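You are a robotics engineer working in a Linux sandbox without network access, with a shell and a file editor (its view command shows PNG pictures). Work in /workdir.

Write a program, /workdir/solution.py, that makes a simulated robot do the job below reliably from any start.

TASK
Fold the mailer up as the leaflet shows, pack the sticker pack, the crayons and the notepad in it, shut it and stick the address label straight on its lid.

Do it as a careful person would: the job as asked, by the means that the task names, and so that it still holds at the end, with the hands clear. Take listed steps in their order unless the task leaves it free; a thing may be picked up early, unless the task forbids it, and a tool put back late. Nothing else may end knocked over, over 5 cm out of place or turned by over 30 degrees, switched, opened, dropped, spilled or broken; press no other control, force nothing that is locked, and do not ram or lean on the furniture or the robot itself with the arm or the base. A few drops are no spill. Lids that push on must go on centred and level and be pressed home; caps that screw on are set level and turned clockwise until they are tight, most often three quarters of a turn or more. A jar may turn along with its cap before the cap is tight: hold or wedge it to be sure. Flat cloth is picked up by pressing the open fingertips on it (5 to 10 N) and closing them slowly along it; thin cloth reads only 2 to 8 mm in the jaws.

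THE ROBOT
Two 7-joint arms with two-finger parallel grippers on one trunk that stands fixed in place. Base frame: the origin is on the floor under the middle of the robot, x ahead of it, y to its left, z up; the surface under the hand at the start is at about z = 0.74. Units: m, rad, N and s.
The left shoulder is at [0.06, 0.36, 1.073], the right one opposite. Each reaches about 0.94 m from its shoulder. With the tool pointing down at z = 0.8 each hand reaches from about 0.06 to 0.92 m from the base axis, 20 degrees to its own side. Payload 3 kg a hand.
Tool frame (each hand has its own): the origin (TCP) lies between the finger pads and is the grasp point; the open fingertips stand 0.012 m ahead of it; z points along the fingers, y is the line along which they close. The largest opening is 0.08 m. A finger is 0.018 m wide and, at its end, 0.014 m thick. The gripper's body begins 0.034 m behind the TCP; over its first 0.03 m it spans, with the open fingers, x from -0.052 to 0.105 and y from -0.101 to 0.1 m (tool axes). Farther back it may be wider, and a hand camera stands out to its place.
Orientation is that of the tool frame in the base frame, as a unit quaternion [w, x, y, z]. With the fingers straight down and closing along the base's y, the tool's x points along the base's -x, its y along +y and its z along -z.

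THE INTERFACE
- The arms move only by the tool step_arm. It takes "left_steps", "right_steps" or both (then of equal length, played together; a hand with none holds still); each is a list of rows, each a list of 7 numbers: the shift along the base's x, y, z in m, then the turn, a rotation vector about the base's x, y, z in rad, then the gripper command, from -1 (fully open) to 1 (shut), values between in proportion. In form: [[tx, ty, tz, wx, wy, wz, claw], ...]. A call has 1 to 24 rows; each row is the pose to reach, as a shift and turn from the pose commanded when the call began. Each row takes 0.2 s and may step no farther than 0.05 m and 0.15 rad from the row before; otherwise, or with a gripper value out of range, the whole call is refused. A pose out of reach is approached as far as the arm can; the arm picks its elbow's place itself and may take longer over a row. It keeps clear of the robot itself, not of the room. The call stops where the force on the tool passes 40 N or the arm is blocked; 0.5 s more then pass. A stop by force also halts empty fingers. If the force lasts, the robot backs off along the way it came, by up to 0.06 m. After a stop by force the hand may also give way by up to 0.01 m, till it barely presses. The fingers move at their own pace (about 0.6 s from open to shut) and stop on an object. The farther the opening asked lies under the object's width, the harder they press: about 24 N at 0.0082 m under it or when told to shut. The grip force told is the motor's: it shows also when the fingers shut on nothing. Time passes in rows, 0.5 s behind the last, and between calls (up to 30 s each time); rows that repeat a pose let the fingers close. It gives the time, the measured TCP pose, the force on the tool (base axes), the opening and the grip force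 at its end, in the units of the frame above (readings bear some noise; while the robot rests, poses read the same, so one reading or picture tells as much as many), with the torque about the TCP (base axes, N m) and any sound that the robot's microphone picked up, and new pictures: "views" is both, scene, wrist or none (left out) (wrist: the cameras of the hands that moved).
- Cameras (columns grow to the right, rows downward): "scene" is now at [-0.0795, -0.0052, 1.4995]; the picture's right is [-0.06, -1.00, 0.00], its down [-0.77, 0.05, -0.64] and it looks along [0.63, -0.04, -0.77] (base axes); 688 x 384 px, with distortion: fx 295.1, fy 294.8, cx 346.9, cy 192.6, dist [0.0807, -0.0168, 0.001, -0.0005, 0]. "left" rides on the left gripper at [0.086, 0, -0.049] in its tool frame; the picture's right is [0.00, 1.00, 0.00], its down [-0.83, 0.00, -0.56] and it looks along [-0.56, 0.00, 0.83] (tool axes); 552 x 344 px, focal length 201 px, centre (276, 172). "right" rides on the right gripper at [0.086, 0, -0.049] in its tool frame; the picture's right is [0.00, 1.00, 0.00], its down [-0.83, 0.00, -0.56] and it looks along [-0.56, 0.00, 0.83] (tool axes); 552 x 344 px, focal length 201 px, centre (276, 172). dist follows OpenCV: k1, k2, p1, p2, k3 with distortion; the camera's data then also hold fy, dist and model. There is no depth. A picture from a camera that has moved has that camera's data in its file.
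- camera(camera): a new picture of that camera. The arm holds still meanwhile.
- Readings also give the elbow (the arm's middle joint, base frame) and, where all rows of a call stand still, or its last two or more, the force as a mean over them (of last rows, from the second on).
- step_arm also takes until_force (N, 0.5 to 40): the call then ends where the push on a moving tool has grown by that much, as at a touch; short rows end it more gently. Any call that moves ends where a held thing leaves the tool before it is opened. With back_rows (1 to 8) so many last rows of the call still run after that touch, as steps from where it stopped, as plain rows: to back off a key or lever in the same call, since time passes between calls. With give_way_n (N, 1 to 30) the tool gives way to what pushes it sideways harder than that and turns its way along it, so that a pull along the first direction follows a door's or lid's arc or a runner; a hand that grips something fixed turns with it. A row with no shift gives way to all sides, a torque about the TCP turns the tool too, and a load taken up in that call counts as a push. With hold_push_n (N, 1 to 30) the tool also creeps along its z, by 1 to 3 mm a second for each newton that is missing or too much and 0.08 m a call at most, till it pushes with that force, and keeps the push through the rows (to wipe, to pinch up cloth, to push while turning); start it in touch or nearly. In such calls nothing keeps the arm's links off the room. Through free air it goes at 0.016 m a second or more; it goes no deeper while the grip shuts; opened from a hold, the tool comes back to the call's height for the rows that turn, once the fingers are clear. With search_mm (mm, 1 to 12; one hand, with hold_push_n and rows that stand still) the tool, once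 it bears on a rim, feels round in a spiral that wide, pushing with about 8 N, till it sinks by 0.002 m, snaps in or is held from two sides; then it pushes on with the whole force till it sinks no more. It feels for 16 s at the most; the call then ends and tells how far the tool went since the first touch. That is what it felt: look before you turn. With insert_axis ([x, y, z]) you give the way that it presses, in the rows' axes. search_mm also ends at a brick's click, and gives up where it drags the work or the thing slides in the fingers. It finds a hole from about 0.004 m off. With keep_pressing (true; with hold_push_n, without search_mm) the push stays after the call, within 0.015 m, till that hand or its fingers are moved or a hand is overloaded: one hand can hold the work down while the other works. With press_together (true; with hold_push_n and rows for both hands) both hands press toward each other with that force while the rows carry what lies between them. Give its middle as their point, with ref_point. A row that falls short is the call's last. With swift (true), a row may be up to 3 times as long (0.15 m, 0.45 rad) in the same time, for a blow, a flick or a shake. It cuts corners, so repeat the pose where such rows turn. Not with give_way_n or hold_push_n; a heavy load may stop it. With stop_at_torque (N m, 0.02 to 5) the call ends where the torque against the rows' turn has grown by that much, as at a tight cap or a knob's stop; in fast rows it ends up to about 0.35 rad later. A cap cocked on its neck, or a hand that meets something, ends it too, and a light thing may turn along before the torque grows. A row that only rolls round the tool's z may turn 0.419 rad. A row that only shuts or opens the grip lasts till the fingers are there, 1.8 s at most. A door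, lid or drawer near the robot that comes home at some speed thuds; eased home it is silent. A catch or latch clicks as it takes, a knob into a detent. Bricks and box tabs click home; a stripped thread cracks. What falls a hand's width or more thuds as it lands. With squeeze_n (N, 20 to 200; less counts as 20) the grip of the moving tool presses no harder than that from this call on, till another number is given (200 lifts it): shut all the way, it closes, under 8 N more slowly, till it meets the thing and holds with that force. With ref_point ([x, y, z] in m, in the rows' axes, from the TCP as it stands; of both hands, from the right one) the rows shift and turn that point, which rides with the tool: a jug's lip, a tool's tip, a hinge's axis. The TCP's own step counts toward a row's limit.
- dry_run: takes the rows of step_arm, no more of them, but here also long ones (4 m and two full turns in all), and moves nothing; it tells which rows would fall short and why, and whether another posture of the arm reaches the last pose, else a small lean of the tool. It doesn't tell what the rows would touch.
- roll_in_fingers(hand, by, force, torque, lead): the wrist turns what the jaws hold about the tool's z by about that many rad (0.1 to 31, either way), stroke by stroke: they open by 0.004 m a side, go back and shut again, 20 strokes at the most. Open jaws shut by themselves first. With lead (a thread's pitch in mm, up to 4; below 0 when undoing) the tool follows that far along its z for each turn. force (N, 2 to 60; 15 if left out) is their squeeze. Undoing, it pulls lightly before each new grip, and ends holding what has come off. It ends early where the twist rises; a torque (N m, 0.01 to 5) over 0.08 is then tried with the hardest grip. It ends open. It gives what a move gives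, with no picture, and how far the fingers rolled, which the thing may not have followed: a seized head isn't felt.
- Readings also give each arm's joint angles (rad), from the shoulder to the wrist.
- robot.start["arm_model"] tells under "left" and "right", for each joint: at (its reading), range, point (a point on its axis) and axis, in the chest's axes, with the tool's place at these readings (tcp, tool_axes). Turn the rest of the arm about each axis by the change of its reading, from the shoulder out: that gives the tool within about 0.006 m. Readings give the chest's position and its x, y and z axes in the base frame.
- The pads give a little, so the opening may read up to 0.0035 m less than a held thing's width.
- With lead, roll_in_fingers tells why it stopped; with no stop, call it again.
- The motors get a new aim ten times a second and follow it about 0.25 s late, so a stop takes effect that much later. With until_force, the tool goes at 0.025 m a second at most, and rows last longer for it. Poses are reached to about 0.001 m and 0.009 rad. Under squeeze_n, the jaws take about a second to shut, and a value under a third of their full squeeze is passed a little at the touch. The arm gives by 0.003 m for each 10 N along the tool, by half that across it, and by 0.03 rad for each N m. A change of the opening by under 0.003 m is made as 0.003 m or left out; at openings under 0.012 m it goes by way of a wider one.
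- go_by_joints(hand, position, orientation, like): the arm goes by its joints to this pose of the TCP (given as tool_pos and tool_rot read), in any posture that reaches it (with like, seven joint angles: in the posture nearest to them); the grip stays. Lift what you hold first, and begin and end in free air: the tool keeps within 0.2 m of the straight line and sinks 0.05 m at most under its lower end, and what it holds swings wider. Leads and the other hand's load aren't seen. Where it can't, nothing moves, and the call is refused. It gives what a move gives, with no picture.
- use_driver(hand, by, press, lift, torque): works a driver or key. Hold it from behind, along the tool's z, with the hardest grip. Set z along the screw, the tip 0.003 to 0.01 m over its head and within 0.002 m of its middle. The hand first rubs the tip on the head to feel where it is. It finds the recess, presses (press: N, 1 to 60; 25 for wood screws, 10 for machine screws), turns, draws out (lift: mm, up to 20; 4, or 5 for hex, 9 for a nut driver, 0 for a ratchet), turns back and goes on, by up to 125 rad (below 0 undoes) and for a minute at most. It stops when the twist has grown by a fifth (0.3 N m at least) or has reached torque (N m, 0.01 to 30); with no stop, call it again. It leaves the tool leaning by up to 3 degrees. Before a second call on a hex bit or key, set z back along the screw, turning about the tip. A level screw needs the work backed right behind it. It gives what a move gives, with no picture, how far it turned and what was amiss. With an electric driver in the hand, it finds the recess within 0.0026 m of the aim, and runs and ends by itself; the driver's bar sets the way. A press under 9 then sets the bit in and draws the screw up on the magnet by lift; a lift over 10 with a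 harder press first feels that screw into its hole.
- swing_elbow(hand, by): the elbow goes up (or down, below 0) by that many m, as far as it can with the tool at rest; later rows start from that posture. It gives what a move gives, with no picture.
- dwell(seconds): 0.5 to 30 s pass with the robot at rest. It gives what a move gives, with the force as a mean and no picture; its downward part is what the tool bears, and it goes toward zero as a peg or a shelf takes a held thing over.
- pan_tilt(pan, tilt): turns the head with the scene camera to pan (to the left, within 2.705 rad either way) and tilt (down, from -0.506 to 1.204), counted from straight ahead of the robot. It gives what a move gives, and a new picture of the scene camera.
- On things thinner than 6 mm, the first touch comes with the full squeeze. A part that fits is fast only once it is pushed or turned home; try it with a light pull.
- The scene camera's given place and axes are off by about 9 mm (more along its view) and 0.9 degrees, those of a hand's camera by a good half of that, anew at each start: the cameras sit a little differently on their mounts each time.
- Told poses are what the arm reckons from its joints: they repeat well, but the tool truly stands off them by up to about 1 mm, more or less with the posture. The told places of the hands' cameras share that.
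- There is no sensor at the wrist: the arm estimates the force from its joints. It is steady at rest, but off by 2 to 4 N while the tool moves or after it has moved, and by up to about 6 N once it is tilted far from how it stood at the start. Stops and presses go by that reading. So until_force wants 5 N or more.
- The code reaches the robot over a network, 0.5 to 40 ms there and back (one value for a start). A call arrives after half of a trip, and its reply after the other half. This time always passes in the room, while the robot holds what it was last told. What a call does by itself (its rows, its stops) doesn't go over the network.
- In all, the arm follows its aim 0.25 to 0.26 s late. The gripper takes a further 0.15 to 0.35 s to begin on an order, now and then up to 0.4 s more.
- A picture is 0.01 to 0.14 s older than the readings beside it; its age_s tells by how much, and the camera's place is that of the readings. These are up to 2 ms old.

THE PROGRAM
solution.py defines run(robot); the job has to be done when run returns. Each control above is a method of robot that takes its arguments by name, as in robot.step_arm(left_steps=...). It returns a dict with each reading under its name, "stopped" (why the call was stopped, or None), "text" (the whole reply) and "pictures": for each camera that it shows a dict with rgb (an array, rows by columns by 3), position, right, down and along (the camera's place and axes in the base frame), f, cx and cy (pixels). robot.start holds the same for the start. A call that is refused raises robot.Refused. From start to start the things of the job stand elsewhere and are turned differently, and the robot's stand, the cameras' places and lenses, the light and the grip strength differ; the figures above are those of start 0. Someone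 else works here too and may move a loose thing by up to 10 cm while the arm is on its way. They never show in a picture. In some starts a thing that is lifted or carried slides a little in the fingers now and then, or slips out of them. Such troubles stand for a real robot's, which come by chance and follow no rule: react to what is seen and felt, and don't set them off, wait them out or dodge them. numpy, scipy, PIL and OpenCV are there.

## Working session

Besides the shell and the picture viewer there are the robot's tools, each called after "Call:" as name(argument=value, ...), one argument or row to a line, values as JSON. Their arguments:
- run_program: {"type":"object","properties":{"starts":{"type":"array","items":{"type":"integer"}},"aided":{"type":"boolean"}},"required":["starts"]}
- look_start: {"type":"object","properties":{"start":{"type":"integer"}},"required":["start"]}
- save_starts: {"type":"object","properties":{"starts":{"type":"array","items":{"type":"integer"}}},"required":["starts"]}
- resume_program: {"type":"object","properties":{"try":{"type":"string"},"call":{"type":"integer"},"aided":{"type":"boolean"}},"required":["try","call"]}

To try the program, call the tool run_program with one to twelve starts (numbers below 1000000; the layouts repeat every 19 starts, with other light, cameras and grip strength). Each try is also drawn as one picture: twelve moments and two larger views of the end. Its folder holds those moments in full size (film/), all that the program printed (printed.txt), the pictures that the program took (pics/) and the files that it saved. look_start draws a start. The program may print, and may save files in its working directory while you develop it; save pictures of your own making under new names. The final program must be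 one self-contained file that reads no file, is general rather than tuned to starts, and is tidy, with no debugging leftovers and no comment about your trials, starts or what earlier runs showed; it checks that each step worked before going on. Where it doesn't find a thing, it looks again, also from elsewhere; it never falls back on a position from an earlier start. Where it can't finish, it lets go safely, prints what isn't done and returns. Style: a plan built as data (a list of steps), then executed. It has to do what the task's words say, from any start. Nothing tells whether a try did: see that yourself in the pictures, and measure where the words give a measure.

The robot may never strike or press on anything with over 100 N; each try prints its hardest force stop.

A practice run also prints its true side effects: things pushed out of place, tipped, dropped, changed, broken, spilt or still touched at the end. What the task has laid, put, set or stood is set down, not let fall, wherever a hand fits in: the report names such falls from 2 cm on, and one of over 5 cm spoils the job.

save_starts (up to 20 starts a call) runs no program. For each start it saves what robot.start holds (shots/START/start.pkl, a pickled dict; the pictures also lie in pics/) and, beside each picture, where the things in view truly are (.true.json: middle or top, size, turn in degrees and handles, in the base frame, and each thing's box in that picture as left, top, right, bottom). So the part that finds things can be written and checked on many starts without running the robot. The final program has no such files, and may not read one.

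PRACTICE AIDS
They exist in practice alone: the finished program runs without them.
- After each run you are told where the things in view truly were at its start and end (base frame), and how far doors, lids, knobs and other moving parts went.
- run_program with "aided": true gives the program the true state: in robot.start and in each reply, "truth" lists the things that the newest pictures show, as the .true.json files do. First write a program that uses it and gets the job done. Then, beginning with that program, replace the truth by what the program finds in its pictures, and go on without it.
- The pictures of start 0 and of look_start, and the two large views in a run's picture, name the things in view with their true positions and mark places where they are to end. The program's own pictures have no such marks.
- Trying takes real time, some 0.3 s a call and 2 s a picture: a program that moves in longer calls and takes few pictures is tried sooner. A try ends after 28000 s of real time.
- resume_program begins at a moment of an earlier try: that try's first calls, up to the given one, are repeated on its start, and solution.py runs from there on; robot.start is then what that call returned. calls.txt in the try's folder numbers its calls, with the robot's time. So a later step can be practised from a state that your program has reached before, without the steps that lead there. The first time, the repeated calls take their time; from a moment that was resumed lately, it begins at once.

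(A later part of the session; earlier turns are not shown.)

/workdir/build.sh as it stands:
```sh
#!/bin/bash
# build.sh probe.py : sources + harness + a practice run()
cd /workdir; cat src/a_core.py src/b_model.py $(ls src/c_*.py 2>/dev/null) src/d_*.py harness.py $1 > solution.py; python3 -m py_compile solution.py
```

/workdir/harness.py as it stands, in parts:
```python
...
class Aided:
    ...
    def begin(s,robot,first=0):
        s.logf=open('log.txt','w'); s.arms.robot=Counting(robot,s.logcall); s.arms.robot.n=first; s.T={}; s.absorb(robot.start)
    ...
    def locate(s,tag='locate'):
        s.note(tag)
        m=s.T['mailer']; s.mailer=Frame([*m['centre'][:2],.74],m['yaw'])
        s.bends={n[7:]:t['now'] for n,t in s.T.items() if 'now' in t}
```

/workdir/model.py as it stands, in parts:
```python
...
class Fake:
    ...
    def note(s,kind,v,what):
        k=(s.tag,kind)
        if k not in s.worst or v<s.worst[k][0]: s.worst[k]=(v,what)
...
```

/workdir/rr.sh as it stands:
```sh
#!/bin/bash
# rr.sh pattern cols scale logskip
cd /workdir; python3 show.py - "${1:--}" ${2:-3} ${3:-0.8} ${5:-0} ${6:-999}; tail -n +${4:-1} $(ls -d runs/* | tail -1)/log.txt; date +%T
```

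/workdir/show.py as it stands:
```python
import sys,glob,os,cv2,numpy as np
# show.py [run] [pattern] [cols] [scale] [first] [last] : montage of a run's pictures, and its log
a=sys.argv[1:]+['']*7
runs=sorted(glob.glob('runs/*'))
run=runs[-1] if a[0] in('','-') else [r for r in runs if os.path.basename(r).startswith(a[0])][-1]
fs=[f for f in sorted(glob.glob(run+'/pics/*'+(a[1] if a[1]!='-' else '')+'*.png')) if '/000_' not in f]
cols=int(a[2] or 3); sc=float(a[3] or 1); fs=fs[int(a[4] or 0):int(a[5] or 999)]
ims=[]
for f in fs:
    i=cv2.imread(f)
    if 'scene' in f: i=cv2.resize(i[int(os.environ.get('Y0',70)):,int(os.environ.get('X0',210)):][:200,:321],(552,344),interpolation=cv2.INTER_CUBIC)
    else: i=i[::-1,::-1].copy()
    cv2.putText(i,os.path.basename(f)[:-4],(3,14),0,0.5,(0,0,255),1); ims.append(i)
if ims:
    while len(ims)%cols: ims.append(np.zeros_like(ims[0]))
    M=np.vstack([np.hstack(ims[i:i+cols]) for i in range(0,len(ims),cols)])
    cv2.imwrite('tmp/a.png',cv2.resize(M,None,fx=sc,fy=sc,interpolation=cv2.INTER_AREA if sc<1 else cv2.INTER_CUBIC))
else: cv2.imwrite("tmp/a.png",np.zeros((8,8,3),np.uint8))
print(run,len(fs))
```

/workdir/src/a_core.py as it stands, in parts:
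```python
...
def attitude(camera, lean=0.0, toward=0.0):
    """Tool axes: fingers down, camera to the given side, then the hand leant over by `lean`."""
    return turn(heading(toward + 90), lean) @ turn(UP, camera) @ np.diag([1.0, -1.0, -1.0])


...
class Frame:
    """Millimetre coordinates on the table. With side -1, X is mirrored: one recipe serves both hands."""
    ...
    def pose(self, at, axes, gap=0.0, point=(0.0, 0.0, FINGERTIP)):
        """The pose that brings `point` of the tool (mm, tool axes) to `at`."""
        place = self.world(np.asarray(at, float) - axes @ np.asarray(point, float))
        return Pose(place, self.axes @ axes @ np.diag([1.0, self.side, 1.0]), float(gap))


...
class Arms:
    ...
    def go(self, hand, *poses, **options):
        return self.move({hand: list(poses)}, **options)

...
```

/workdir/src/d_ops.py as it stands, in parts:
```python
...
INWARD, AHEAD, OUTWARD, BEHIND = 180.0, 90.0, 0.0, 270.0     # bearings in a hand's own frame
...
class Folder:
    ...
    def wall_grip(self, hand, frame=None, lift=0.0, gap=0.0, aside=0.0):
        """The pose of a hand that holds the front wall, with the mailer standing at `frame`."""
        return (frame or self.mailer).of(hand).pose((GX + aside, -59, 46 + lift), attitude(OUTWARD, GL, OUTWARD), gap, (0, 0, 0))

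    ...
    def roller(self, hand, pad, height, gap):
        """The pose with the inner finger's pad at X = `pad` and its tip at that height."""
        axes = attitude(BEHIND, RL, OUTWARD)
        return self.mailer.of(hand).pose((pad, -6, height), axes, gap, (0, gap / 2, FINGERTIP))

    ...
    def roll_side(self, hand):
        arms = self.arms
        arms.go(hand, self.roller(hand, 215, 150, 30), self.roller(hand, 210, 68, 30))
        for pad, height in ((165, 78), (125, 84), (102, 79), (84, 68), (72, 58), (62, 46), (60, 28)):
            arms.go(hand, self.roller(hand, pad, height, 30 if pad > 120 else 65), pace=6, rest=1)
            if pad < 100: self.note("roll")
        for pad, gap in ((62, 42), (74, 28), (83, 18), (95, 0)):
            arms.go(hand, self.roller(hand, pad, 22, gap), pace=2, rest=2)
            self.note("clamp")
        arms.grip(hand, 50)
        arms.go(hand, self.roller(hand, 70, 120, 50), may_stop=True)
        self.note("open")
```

Call:
resume_program(
  try="043_start0",
  call=197,
  aided=true,
)

```text
start 0: the program ran to its end; ended at 363 s after 38 calls; force stops 0; side effects: none; picture: runs/044_start0/film.png
truly, at the start (base frame, m): mailer middle [0.471, -0.109, 0.741], turned -103.0 degrees; sticker pack middle [0.639, 0.254, 0.752], turned -17.0 degrees; mailer inside top [0.475, -0.11, 0.743], turned -103.0 degrees; crayons middle [0.662, 0.329, 0.753], turned -15.0 degrees; notepad middle [0.616, 0.176, 0.752], turned -18.0 degrees; address label middle [0.531, -0.439, 0.815], turned -89.0 degrees; order tray middle [0.64, 0.255, 0.745], turned -17.0 degrees; mailer left inner wall middle [0.516, 0.078, 0.741], turned to 0.0 degrees (shut 90.0, open 0.0); mailer right wall top middle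 [0.434, -0.264, 0.741], turned to 0.0 degrees (shut 90.0, open 0.0); mailer right outer wall middle [0.441, -0.233, 0.741], turned to -0.0 degrees (shut 90.0, open 0.0); mailer right back ear middle [0.527, -0.247, 0.741], turned to 0.0 degrees (shut 90.0, open 0.0); mailer right inner wall middle [0.426, -0.295, 0.741], turned to 0.0 degrees (shut 90.0, open 0.0); mailer left wall top middle [0.508, 0.047, 0.741], turned to 0.0 degrees (shut 90.0, open 0.0); mailer right front ear middle [0.358, -0.206, 0.741], turned to -0.0 degrees (shut 90.0, open 0.0); mailer right lid wing middle [0.616, -0.255, 0.741], turned to 0.0 degrees (shut 90.0, open 0.0); label feeder middle [0.572, -0.438, 0.777], turned -89.0 degrees
truly, at the end (base frame, m): mailer middle [0.466, -0.101, 0.741], turned -90.0 degrees; sticker pack middle [0.64, 0.252, 0.752], turned -17.0 degrees; mailer inside top [0.47, -0.101, 0.743], turned -90.0 degrees; crayons middle [0.662, 0.328, 0.753], turned -15.0 degrees; notepad middle [0.613, 0.167, 0.752], turned -19.0 degrees; address label middle [0.531, -0.439, 0.815], turned -89.0 degrees; mailer left lid wing middle [0.529, 0.008, 0.858], turned to 0.0 degrees (shut 90.0, open 0.0); mailer left inner wall middle [0.466, 0.005, 0.801], turned to 57.3 degrees (shut 90.0, open 0.0); mailer left wall top middle [0.466, 0.033, 0.79], turned to 56.2 degrees (shut 90.0, open 0.0); mailer left front ear middle [0.428, -0.002, 0.773], turned to 79.8 degrees (shut 90.0, open 0.0); mailer right front ear middle [0.403, -0.222, 0.769], turned to -0.8 degrees (shut 90.0, open 0.0); mailer left back ear middle [0.502, -0.004, 0.772], turned to 86.8 degrees (shut 90.0, open 0.0); mailer left outer wall middle [0.466, 0.016, 0.764], turned to 50.5 degrees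 (shut 90.0, open 0.0); mailer lid middle [0.53, -0.101, 0.857], turned to 9.3 degrees (shut 90.0, open 0.0); mailer front wall middle [0.403, -0.101, 0.77], turned to 81.3 degrees (shut 90.0, open 0.0); mailer right lid wing middle [0.53, -0.209, 0.858], turned to 1.1 degrees (shut 90.0, open 0.0)
truly, parts that move: mailer left inner wall turns from 90 (shut) to 0 (open) degrees: 0 at the start, 0 to 108.8 on the way, 57.3 at the end; mailer right wall top turns from 90 (shut) to 0 (open) degrees: 0 at the start, -0.4 to 0 on the way, -0.2 at the end; mailer right outer wall turns from 90 (shut) to 0 (open) degrees: -0 at the start, -0 to 0.5 on the way, 0.4 at the end; mailer right back ear turns from 90 (shut) to 0 (open) degrees: 0 at the start, -1 to 0 on the way, -0.9 at the end; mailer right inner wall turns from 90 (shut) to 0 (open) degrees: 0 at the start, 0 to 0.4 on the way, 0.2 at the end; mailer left wall top turns from 90 (shut) to 0 (open) degrees: 0 at the start, 0 to 98.5 on the way, 56.2 at the end; mailer right front ear turns from 90 (shut) to 0 (open) degrees: -0 at the start, -0.9 to -0 on the way, -0.8 at the end; mailer right lid wing turns from 90 (shut) to 0 (open) degrees: 0 at the start, 0 to 1.2 on the way, 1.1 at the end
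```

```bash
cd /workdir; ./rr.sh right 4 0.5
```

```text
runs/044_start0 12
  #201 squared: [mailer [-2 -4  3] yaw 2 tilt 1] FW=89 L=11 BW=92 | l -68,26,187 F -5,6,1 o0 e27 | r 80,-60,33 F 4,-3,6 o3 e29 emax 0.27
  #205 left: [mailer [0 0 2] yaw 0 tilt 0] FW=90 BW=85 L=10 | l -176,101,185 F 0,-1,-2 o0 e29 | r 80,-59,33 F 2,1,5 o3 e29 emax 0.29
  #212 roll: bw~84 [mailer [1 0 1] yaw 0 tilt 0] LWT=62 LOW=90 LIW=15 LFE=90 LBE=91 FW=90 | l -118,-6,68 F -3,1,3 o64 e21 | r 80,-59,33 F 3,1,6 o3 e29 emax 0.29
  #214 roll: bw~84 [mailer [1 0 1] yaw 0 tilt 0] LWT=85 LOW=90 LIW=14 LFE=90 LBE=90 FW=90 | l -104,-6,58 F -3,-0,4 o65 e20 | r 80,-59,33 F 3,0,6 o3 e29 emax 0.20
  #216 roll: bw~84 [mailer [1 0 1] yaw 0 tilt 0] LWT=92 LOW=90 LIW=22 LFE=90 LBE=90 FW=90 | l -94,-7,47 F 0,0,4 o65 e19 | r 80,-59,33 F 3,1,6 o3 e29 emax 0.19
  #218 roll: bw~86 [mailer [1 0 1] yaw 0 tilt 0] LOW=90 LWT=97 LIW=39 LFE=90 LBE=90 FW=90 | l -92,-6,28 F 1,-2,3 o65 e18 | r 80,-59,33 F 2,1,6 o3 e29 emax 0.18
  #220 clamp: [mailer [ 0 -1  1] yaw 0 tilt 0] LIW=44 LOW=90 LWT=98 LFE=90 LBE=90 FW=90 BW=86 | l -83,-6,22 F -2,-1,3 o42 e17 | r 79,-59,33 F 1,1,5 o3 e29 emax 0.17
  #222 clamp: [mailer [-1 -1  1] yaw 0 tilt 0] LIW=57 LOW=90 LWT=98 LFE=90 LBE=90 FW=90 BW=86 | l -88,-6,21 F 0,0,1 o29 e18 | r 79,-59,33 F -1,1,4 o3 e29 emax 0.17
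  #224 clamp: bw~88 [mailer [-1 -1  1] yaw 0 tilt 0] LIW=68 LOW=89 LWT=94 LFE=90 LBE=89 FW=90 | l -91,-6,22 F 2,-0,1 o22 e18 | r 78,-59,33 F -2,1,3 o3 e29 emax 0.18
  #226 clamp: bw~86 [mailer [-1 -1  1] yaw 0 tilt 0] LIW=109 LOW=90 LWT=71 LFE=90 LBE=90 FW=90 | l -96,-5,24 F -1,-2,6 o9 e18 | r 79,-59,33 F -0,2,4 o3 e29 emax 0.18
  #229 open: bw~84 [mailer [ 0 -1  2] yaw 0 tilt 0] LIW=57 FW=90 LWT=56 LFE=86 LBE=87 LOW=51 | l -96,-7,120 F -2,1,-0 o50 e23 | r 79,-59,33 F 0,2,3 o3 e29 emax 0.23
  #235 END: bw~84 bw~83 [mailer [ 0 -1  1] yaw 0 tilt 0] LIW=57 LWT=56 LFE=80 LBE=87 LOW=50 L=9 FW=81 | l -95,-6,119 F -2,1,-2 o50 e23 | r 80,-60,114 F 0,0,-1 o40 e33 emax 0.23
13:45:06
```

```bash
cd /workdir; python3 - <<'E'
import glob,cv2,numpy as np
fs=sorted(glob.glob('runs/044_start0/pics/*right.png'))
print([f[-13:] for f in fs])
ims=[cv2.resize(cv2.imread(f)[::-1,::-1][0:130,200:420],None,fx=2.5,fy=2.5,interpolation=cv2.INTER_CUBIC) for f in fs[-6:-2]]
cv2.imwrite('tmp/b.png',np.vstack([np.hstack(ims[:2]),np.hstack(ims[2:])]))
E
```

```text
['235_right.png', '239_right.png', '246_right.png', '248_right.png', '250_right.png', '252_right.png', '254_right.png', '257_right.png', '259_right.png', '261_right.png', '264_right.png', '270_right.png']
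```

View /workdir/tmp/b.png

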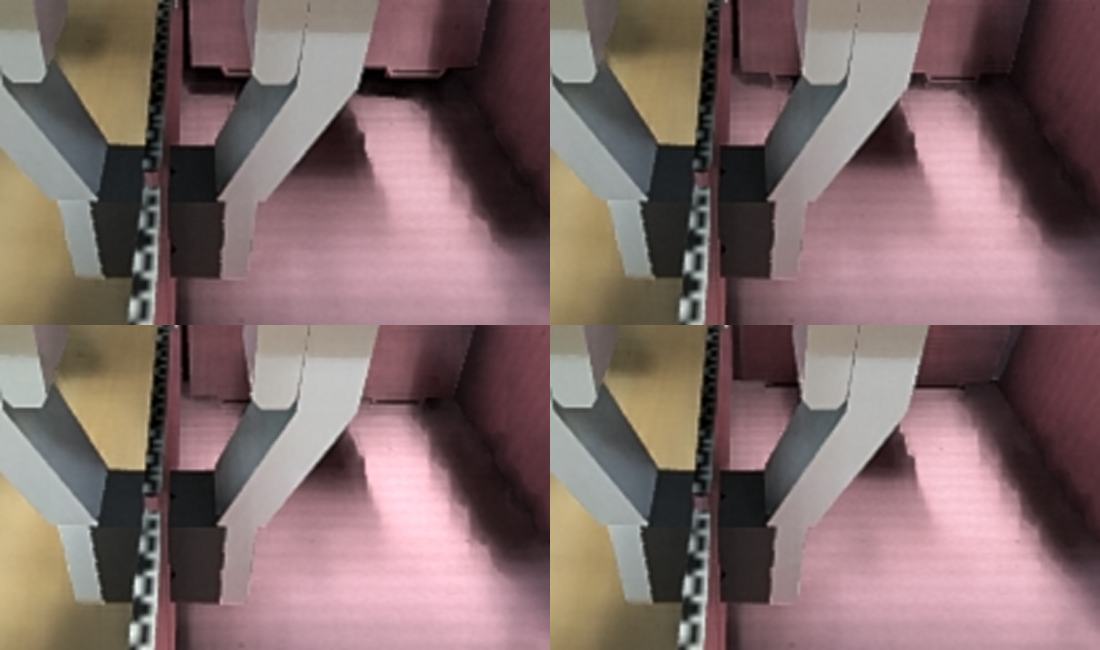

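```bash
cd /workdir; cat > tmp/p.py <<'E'
class J(Aided,Folder): pass
def run(robot):
    j=J(robot); j.begin(robot,223); a=j.arms; j.quiet=True
    j.mailer=Frame([.467,-.101,.74],-90); j.cams=('right',)
    a.aim['right']=j.wall_grip('right',lift=-3); h='left'
    for pad,z,gap in ((86,17,15),(86,14,15),(88,13,12),(88,11,12),(95,11,0),(95,9,0)):
        a.go(h,j.roller(h,pad,z,gap),pace=2,rest=2); j.note(f'clamp {pad,z,gap}')
    a.go(h,j.roller(h,75,20,40),rest=3); j.note('open')
    a.go(h,j.roller(h,75,110,40),may_stop=True)
    j.cams=('scene','left','right'); j.locate('END')
E
./build.sh tmp/p.py; sed -n 221,226p runs/044_start0/calls.txt
```

```text
221 353.7 s step_arm
222 353.7 s camera
223 355.1 s step_arm
224 355.1 s camera
225 356.7 s step_arm
226 356.7 s camera
```

Call:
resume_program(
  try="044_start0",
  call=223,
  aided=true,
)

```text
start 0: the program ran to its end; ended at 365 s after 18 calls; force stops 0; side effects: mailer front is still touched; picture: runs/045_start0/film.png
truly, at the start (base frame, m): mailer middle [0.471, -0.109, 0.741], turned -103.0 degrees; sticker pack middle [0.639, 0.254, 0.752], turned -17.0 degrees; mailer inside top [0.475, -0.11, 0.743], turned -103.0 degrees; crayons middle [0.662, 0.329, 0.753], turned -15.0 degrees; notepad middle [0.616, 0.176, 0.752], turned -18.0 degrees; address label middle [0.531, -0.439, 0.815], turned -89.0 degrees; order tray middle [0.64, 0.255, 0.745], turned -17.0 degrees; mailer left inner wall middle [0.516, 0.078, 0.741], turned to 0.0 degrees (shut 90.0, open 0.0); mailer right wall top middle [0.434, -0.264, 0.741], turned to 0.0 degrees (shut 90.0, open 0.0); mailer right outer wall middle [0.441, -0.233, 0.741], turned to -0.0 degrees (shut 90.0, open 0.0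); mailer right back ear middle [0.527, -0.247, 0.741], turned to 0.0 degrees (shut 90.0, open 0.0); mailer right inner wall middle [0.426, -0.295, 0.741], turned to 0.0 degrees (shut 90.0, open 0.0); mailer left wall top middle [0.508, 0.047, 0.741], turned to 0.0 degrees (shut 90.0, open 0.0); mailer right front ear middle [0.358, -0.206, 0.741], turned to -0.0 degrees (shut 90.0, open 0.0); mailer right lid wing middle [0.616, -0.255, 0.741], turned to 0.0 degrees (shut 90.0, open 0.0); label feeder middle [0.572, -0.438, 0.777], turned -89.0 degrees
truly, at the end (base frame, m): mailer middle [0.466, -0.1, 0.742], turned -90.0 degrees; sticker pack middle [0.64, 0.252, 0.752], turned -17.0 degrees; mailer inside top [0.47, -0.1, 0.743], turned -90.0 degrees; crayons middle [0.662, 0.328, 0.753], turned -15.0 degrees; notepad middle [0.613, 0.167, 0.752], turned -19.0 degrees; address label middle [0.531, -0.439, 0.815], turned -89.0 degrees; mailer right front ear middle [0.407, -0.222, 0.769], turned to -0.8 degrees (shut 90.0, open 0.0); mailer left inner wall middle [0.465, 0.007, 0.806], turned to 45.9 degrees (shut 90.0, open 0.0); mailer left lid wing middle [0.526, 0.008, 0.858], turned to 0.0 degrees (shut 90.0, open 0.0); mailer front wall middle [0.407, -0.101, 0.77], turned to 89.6 degrees (shut 90.0, open 0.0); mailer left wall top middle [0.465, 0.033, 0.79], turned to 56.3 degrees (shut 90.0, open 0.0); mailer right outer wall middle [0.467, -0.228, 0.742], turned to 0.5 degrees (shut 90.0, open 0.0); mailer left front ear middle [0.432, -0.004, 0.769], turned to 86.5 degrees (shut 90.0, open 0.0); mailer left back ear middle [0.501, -0.004, 0.772], turned to 87.5 degrees (shut 90.0, open 0.0); mailer left outer wall middle [0.465, 0.016, 0.764], turned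 to 50.9 degrees (shut 90.0, open 0.0); mailer right wall top middle [0.467, -0.26, 0.742], turned to -0.2 degrees (shut 90.0, open 0.0)
truly, parts that move: mailer left inner wall turns from 90 (shut) to 0 (open) degrees: 0 at the start, 0 to 80.8 on the way, 45.9 at the end; mailer right wall top turns from 90 (shut) to 0 (open) degrees: 0 at the start, -0.2 to 0 on the way, -0.2 at the end; mailer right outer wall turns from 90 (shut) to 0 (open) degrees: -0 at the start, -0 to 0.5 on the way, 0.5 at the end; mailer right back ear turns from 90 (shut) to 0 (open) degrees: 0 at the start, -0.9 to 0 on the way, -0.9 at the end; mailer right inner wall turns from 90 (shut) to 0 (open) degrees: 0 at the start, 0 to 0.2 on the way, 0.2 at the end; mailer left wall top turns from 90 (shut) to 0 (open) degrees: 0 at the start, 0 to 98.5 on the way, 56.3 at the end; mailer right front ear turns from 90 (shut) to 0 (open) degrees: -0 at the start, -0.9 to -0 on the way, -0.8 at the end; mailer right lid wing turns from 90 (shut) to 0 (open) degrees: 0 at the start, 0 to 1.1 on the way, 1.1 at the end
```

```bash
cd /workdir; ./rr.sh right 4 0.5
```

```text
runs/045_start0 8
  #225 clamp (86, 17, 15): bw~88 [mailer [-1 -1  1] yaw 0 tilt 0] LIW=73 LOW=89 LWT=90 LFE=90 LBE=89 FW=90 | l -91,-6,22 F 3,-4,13 o20 e18 | r 78,-59,33 F -3,1,3 o3 e29 emax 0.18
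  #227 clamp (86, 14, 15): bw~88 [mailer [-1 -1  1] yaw 0 tilt 0] LIW=74 LOW=89 LWT=90 LFE=90 LBE=89 FW=90 | l -91,-6,22 F 1,-5,20 o20 e18 | r 79,-59,33 F -2,1,3 o3 e29 emax 0.18
  #229 clamp (88, 13, 12): bw~88 [mailer [-1 -1  1] yaw 0 tilt 0] LIW=79 LOW=90 LWT=86 LFE=90 LBE=90 FW=90 | l -91,-6,22 F 0,-6,22 o20 e18 | r 79,-59,33 F -2,1,3 o3 e29 emax 0.18
  #231 clamp (88, 11, 12): bw~86 [mailer [-1 -1  1] yaw 0 tilt 0] LIW=80 LOW=90 LWT=85 LFE=90 LBE=90 FW=89 | l -91,-6,22 F -1,-8,27 o19 e18 | r 79,-59,33 F -2,2,2 o3 e29 emax 0.18
  #233 clamp (95, 11, 0): bw~86 [mailer [-1 -1  1] yaw 0 tilt 0] LIW=80 LOW=90 LWT=85 LFE=90 LBE=90 FW=89 | l -92,-6,22 F 1,-7,27 o19 e18 | r 78,-59,33 F -2,2,2 o3 e29 emax 0.18
  #235 clamp (95, 9, 0): bw~86 [mailer [-1 -1  1] yaw 0 tilt 0] LIW=81 LOW=89 LWT=84 LFE=90 LBE=90 FW=89 | l -92,-6,22 F 0,-9,31 o19 e18 | r 79,-59,33 F -2,2,2 o3 e29 emax 0.18
  #237 open: bw~86 [mailer [-1 -1  2] yaw 0 tilt 0] LOW=88 LIW=76 LWT=84 LFE=89 LBE=89 FW=90 | l -97,-6,19 F -1,1,1 o40 e18 | r 79,-59,33 F -2,1,3 o3 e29 emax 0.18
  #241 END: bw~86 bw~85 [mailer [-1 -1  2] yaw 0 tilt 0] LIW=46 FW=90 LWT=56 LFE=86 LBE=88 LOW=51 L=9 | l -97,-6,109 F -1,1,-2 o40 e22 | r 79,-59,33 F -1,1,4 o3 e29 emax 0.22
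13:50:03
```

```bash
cd /workdir; cat > tmp/p.py <<'E'
class J(Aided,Folder): pass
def run(robot):
    j=J(robot); j.begin(robot,223); a=j.arms; j.quiet=True
    j.mailer=Frame([.467,-.101,.74],-90); j.cams=('right',)
    a.aim['right']=j.wall_grip('right',lift=-3); h='left'
    for pad,z,gap in ((84,27,17),(95,27,0),(95,22,0),(95,19,0),(95,16,0),(95,13,0)):
        a.go(h,j.roller(h,pad,z,gap),pace=2,rest=2); j.note(f'clamp {pad,z,gap}')
    a.go(h,j.roller(h,88,15,14),rest=3); j.note('eased')
    a.go(h,j.roller(h,75,28,40),rest=3); j.note('open')
    a.go(h,j.roller(h,75,110,40),may_stop=True)
    j.cams=('scene','left','right'); j.locate('END')
E
./build.sh tmp/p.py
```

```text
(no output)
```

Call:
resume_program(
  try="044_start0",
  call=223,
  aided=true,
)

```text
start 0: the program ran to its end; ended at 367 s after 20 calls; force stops 0; side effects: mailer front is still touched; picture: runs/046_start0/film.png
truly, at the start (base frame, m): mailer middle [0.471, -0.109, 0.741], turned -103.0 degrees; sticker pack middle [0.639, 0.254, 0.752], turned -17.0 degrees; mailer inside top [0.475, -0.11, 0.743], turned -103.0 degrees; crayons middle [0.662, 0.329, 0.753], turned -15.0 degrees; notepad middle [0.616, 0.176, 0.752], turned -18.0 degrees; address label middle [0.531, -0.439, 0.815], turned -89.0 degrees; order tray middle [0.64, 0.255, 0.745], turned -17.0 degrees; mailer left inner wall middle [0.516, 0.078, 0.741], turned to 0.0 degrees (shut 90.0, open 0.0); mailer right wall top middle [0.434, -0.264, 0.741], turned to 0.0 degrees (shut 90.0, open 0.0); mailer right outer wall middle [0.441, -0.233, 0.741], turned to -0.0 degrees (shut 90.0, open 0.0); mailer right back ear middle [0.527, -0.247, 0.741], turned to 0.0 degrees (shut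 90.0, open 0.0); mailer right inner wall middle [0.426, -0.295, 0.741], turned to 0.0 degrees (shut 90.0, open 0.0); mailer left wall top middle [0.508, 0.047, 0.741], turned to 0.0 degrees (shut 90.0, open 0.0); mailer right front ear middle [0.358, -0.206, 0.741], turned to -0.0 degrees (shut 90.0, open 0.0); mailer right lid wing middle [0.616, -0.255, 0.741], turned to 0.0 degrees (shut 90.0, open 0.0); label feeder middle [0.572, -0.438, 0.777], turned -89.0 degrees
truly, at the end (base frame, m): mailer middle [0.466, -0.101, 0.742], turned -90.0 degrees; sticker pack middle [0.64, 0.252, 0.752], turned -17.0 degrees; mailer inside top [0.47, -0.101, 0.743], turned -90.0 degrees; crayons middle [0.662, 0.328, 0.753], turned -15.0 degrees; notepad middle [0.613, 0.167, 0.752], turned -19.0 degrees; address label middle [0.531, -0.439, 0.815], turned -89.0 degrees; mailer right front ear middle [0.407, -0.222, 0.769], turned to -0.8 degrees (shut 90.0, open 0.0); mailer left wall top middle [0.466, -0.006, 0.8], turned to 84.2 degrees (shut 90.0, open 0.0); mailer left lid wing middle [0.522, 0.008, 0.858], turned to 0.0 degrees (shut 90.0, open 0.0); mailer front wall middle [0.407, -0.101, 0.77], turned to 89.6 degrees (shut 90.0, open 0.0); mailer right outer wall middle [0.467, -0.228, 0.742], turned to 0.9 degrees (shut 90.0, open 0.0); mailer left inner wall middle [0.466, -0.009, 0.772], turned to 95.0 degrees (shut 90.0, open 0.0); mailer left outer wall middle [0.466, -0.002, 0.771], turned to 89.5 degrees (shut 90.0, open 0.0); mailer left front ear middle [0.433, -0.006, 0.769], turned to 89.5 degrees (shut 90.0, open 0.0); mailer left back ear middle [0.5, -0.006, 0.77], turned to 89.5 degrees (shut 90.0, open 0.0); mailer right wall top middle [0.467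, -0.261, 0.742], turned to -0.2 degrees (shut 90.0, open 0.0)
truly, parts that move: mailer left inner wall turns from 90 (shut) to 0 (open) degrees: 0 at the start, 0 to 109.9 on the way, 95 at the end; mailer right wall top turns from 90 (shut) to 0 (open) degrees: 0 at the start, -0.2 to 0 on the way, -0.2 at the end; mailer right outer wall turns from 90 (shut) to 0 (open) degrees: -0 at the start, -0 to 1 on the way, 0.9 at the end; mailer right back ear turns from 90 (shut) to 0 (open) degrees: 0 at the start, -0.9 to 0 on the way, -0.9 at the end; mailer right inner wall turns from 90 (shut) to 0 (open) degrees: 0 at the start, 0 to 0.2 on the way, 0.2 at the end; mailer left wall top turns from 90 (shut) to 0 (open) degrees: 0 at the start, 0 to 84.2 on the way, 84.2 at the end; mailer right front ear turns from 90 (shut) to 0 (open) degrees: -0 at the start, -0.8 to -0 on the way, -0.8 at the end; mailer right lid wing turns from 90 (shut) to 0 (open) degrees: 0 at the start, 0 to 0 on the way, 0 at the end
```

```bash
cd /workdir; ./rr.sh right 4 0.5
```

```text
runs/046_start0 9
  #225 clamp (84, 27, 17): [mailer [-3 -1  3] yaw 1 tilt 1] LIW=74 LOW=89 LFE=90 FW=90 BW=86 L=9 | l -92,-6,26 F 4,1,-0 o20 e18 | r 78,-58,33 F -4,1,4 o3 e29 emax 0.18
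  #227 clamp (95, 27, 0): [mailer [-1 -1  2] yaw 0 tilt 0] LIW=110 LOW=90 LFE=90 LBE=90 FW=90 BW=85 | l -96,-5,27 F 1,-1,2 o9 e18 | r 79,-59,33 F -2,3,2 o3 e29 emax 0.18
  #229 clamp (95, 22, 0): [mailer [-1 -1  1] yaw 0 tilt 0] LIW=109 LOW=90 LFE=90 LBE=90 FW=90 BW=85 | l -96,-5,26 F 1,-1,10 o9 e18 | r 79,-59,33 F -1,2,3 o3 e29 emax 0.18
  #231 clamp (95, 19, 0): [mailer [-1 -1  1] yaw 0 tilt 0] LIW=109 LOW=90 LFE=90 LBE=90 FW=90 BW=85 | l -96,-5,26 F -1,-3,17 o9 e18 | r 79,-59,33 F -2,3,2 o3 e29 emax 0.18
  #233 clamp (95, 16, 0): [mailer [-1 -1  1] yaw 0 tilt 0] LIW=104 LOW=90 LFE=90 LBE=90 FW=90 BW=85 | l -96,-5,25 F -2,-5,22 o9 e18 | r 79,-59,33 F -1,3,2 o3 e29 emax 0.18
234 t=364 l -95,-5,24 F -3,-6,28 o9 e18 | r 79,-59,33 F -1,3,2 o3 e29  heard: click, click
  #235 clamp (95, 13, 0): [mailer [-1 -1  1] yaw 0 tilt 0] LIW=100 LOW=90 LFE=90 LBE=90 FW=90 BW=86 | l -95,-5,24 F -3,-6,28 o9 e18 | r 79,-59,33 F -1,3,2 o3 e29 emax 0.18
  #237 eased: [mailer [ 0 -1  1] yaw 0 tilt 0] LOW=90 LIW=95 LFE=90 LBE=90 FW=90 BW=88 | l -96,-6,15 F -2,-1,2 o14 e18 | r 79,-59,33 F 0,2,4 o3 e29 emax 0.17
  #239 open: [mailer [ 0 -1  2] yaw 0 tilt 0] LIW=95 LOW=90 LFE=90 LBE=90 FW=90 BW=88 | l -96,-6,27 F -1,1,-1 o40 e18 | r 79,-59,33 F -0,2,4 o3 e29 emax 0.18
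  #243 END: bw~88 bw~87 [mailer [ 0 -1  2] yaw 0 tilt 0] LWT=84 FW=90 LIW=95 LOW=90 LFE=90 LBE=90 L=7 | l -97,-6,109 F -1,-1,1 o40 e22 | r 79,-59,33 F -0,3,2 o3 e29 emax 0.22
13:53:01
```

```bash
cd /workdir; python3 - <<'E'
import json,glob
T={t['name']:t for f in glob.glob('shots/0/pics/*.true.json') for t in json.load(open(f))['things']}
for n in ('address label','label feeder','sticker pack','order tray','mailer inside','mailer'): print(json.dumps(T.get(n)))
print(list(T))
d=json.load(open(glob.glob('shots/0/pics/*scene.true.json')[0])); print({k:v for k,v in d.items() if k!='things'})
E
ls runs/027_start0/pics/*right.png; python3 show.py 027 right 3 0.75
```

```text
{"name": "address label", "centre": [0.531, -0.439, 0.815], "size": [0.06, 0.085, 0.0], "yaw": -89.0, "tilt": 0, "foot_top_z": [0.815, 0.815]}
{"name": "label feeder", "centre": [0.572, -0.438, 0.777], "size": [0.12, 0.118, 0.075], "yaw": -89.0, "tilt": 0, "foot_top_z": [0.74, 0.815]}
{"name": "sticker pack", "centre": [0.639, 0.254, 0.752], "size": [0.1, 0.05, 0.017], "yaw": -17.0, "tilt": 0, "foot_top_z": [0.744, 0.761], "box": [240, 121, 289, 189]}
{"name": "order tray", "centre": [0.64, 0.255, 0.745], "size": [0.16, 0.24, 0.01], "yaw": -17.0, "tilt": 0, "foot_top_z": [0.74, 0.75], "box": [181, 80, 357, 208]}
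{"name": "mailer inside", "top": [0.475, -0.11, 0.743], "size": [0.152, 0.091], "yaw": -103.0}
{"name": "mailer", "centre": [0.471, -0.109, 0.741], "size": [0.196, 0.118, 0.003], "yaw": -103.0, "tilt": 0, "foot_top_z": [0.74, 0.743], "box": [0, 0, 47, 98]}
['mailer', 'sticker pack', 'mailer inside', 'crayons', 'notepad', 'address label', 'order tray', 'mailer left inner wall', 'mailer right wall top', 'mailer right outer wall', 'mailer right back ear', 'mailer right inner wall', 'mailer left wall top', 'mailer right front ear', 'mailer right lid wing', 'label feeder']
{'time_s': 0.0}
runs/027_start0/pics/000_right.png
runs/027_start0/pics/004_right.png
runs/027_start0/pics/006_right.png
runs/027_start0/pics/008_right.png
runs/027_start0/pics/011_right.png
runs/027_start0 4
```

View /workdir/tmp/a.png

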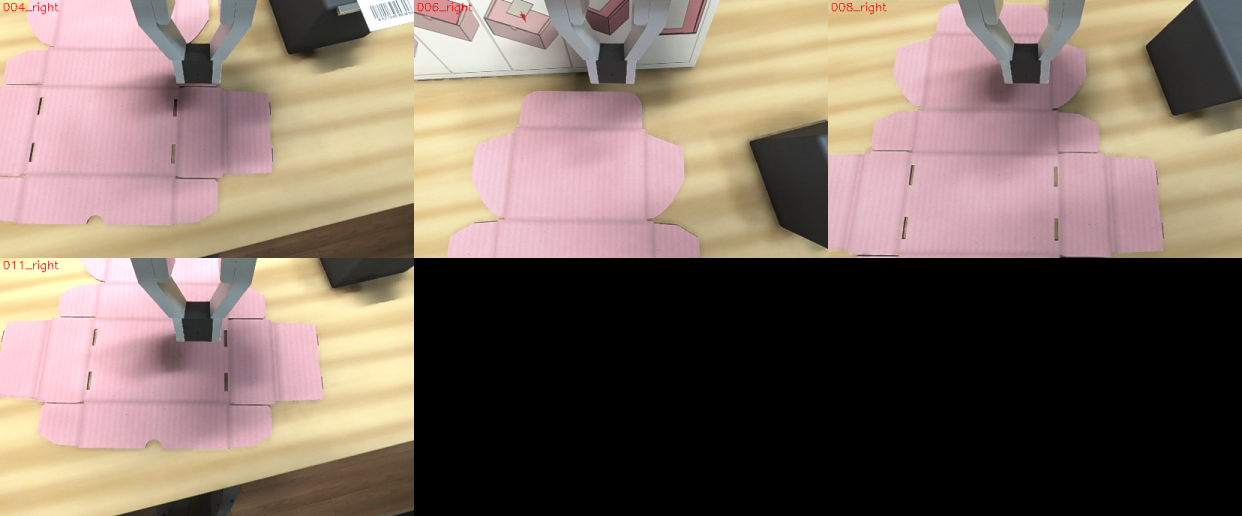

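```bash
cd /workdir; python3 - <<'E'
s=open('src/d_ops.py').read()
i=s.index("        for pad, height in ((165, 78)")
s=s[:i]+'''        arms.go(hand, *[self.roller(hand, pad, height, 30 if pad > 120 else 65) for pad, height in
                        ((165, 78), (125, 84), (102, 79), (84, 68), (72, 58), (62, 46), (60, 28), (62, 20))], pace=7)
        self.note("roll")
        arms.go(hand, self.roller(hand, 74, 20, 28), self.roller(hand, 84, 20, 17), self.roller(hand, 95, 20, 0), pace=2, rest=3)
        self.note("clamp")
        arms.go(hand, self.roller(hand, 95, 6, 0), pace=2, rest=2)
        self.note("pressed")
        arms.go(hand, self.roller(hand, 95, 18, 0))
        arms.go(hand, self.roller(hand, 80, 20, 30), rest=3)
        arms.go(hand, self.roller(hand, 80, 90, 30))
        self.note("open")
'''
open('src/d_ops.py','w').write(s)
E
cat > tmp/p.py <<'E'
class J(Aided,Folder): pass
def run(robot):
    j=J(robot); j.begin(robot,0); a=j.arms; j.quiet=True; j.joints=('right',)
    j.mailer=F=Frame([.531,-.439,.815],-89); j.cams=('right',); j.watch=('address label','label feeder')
    a.go('right',F.pose((0,70,60),attitude(BEHIND))); j.note('top')
    a.go('right',F.pose((0,40,25),attitude(BEHIND),80)); j.note('top')
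    a.go('right',F.pose((-20,0,45),attitude(180),80)); j.note('side')
    a.go('right',F.pose((-100,-20,10),attitude(180,28,180),80)); j.note('side')
    a.go('right',F.pose((-100,-20,-25),attitude(180,28,180),80)); j.note('side')
E
./build.sh tmp/p.py
```

```text
(no output)
```

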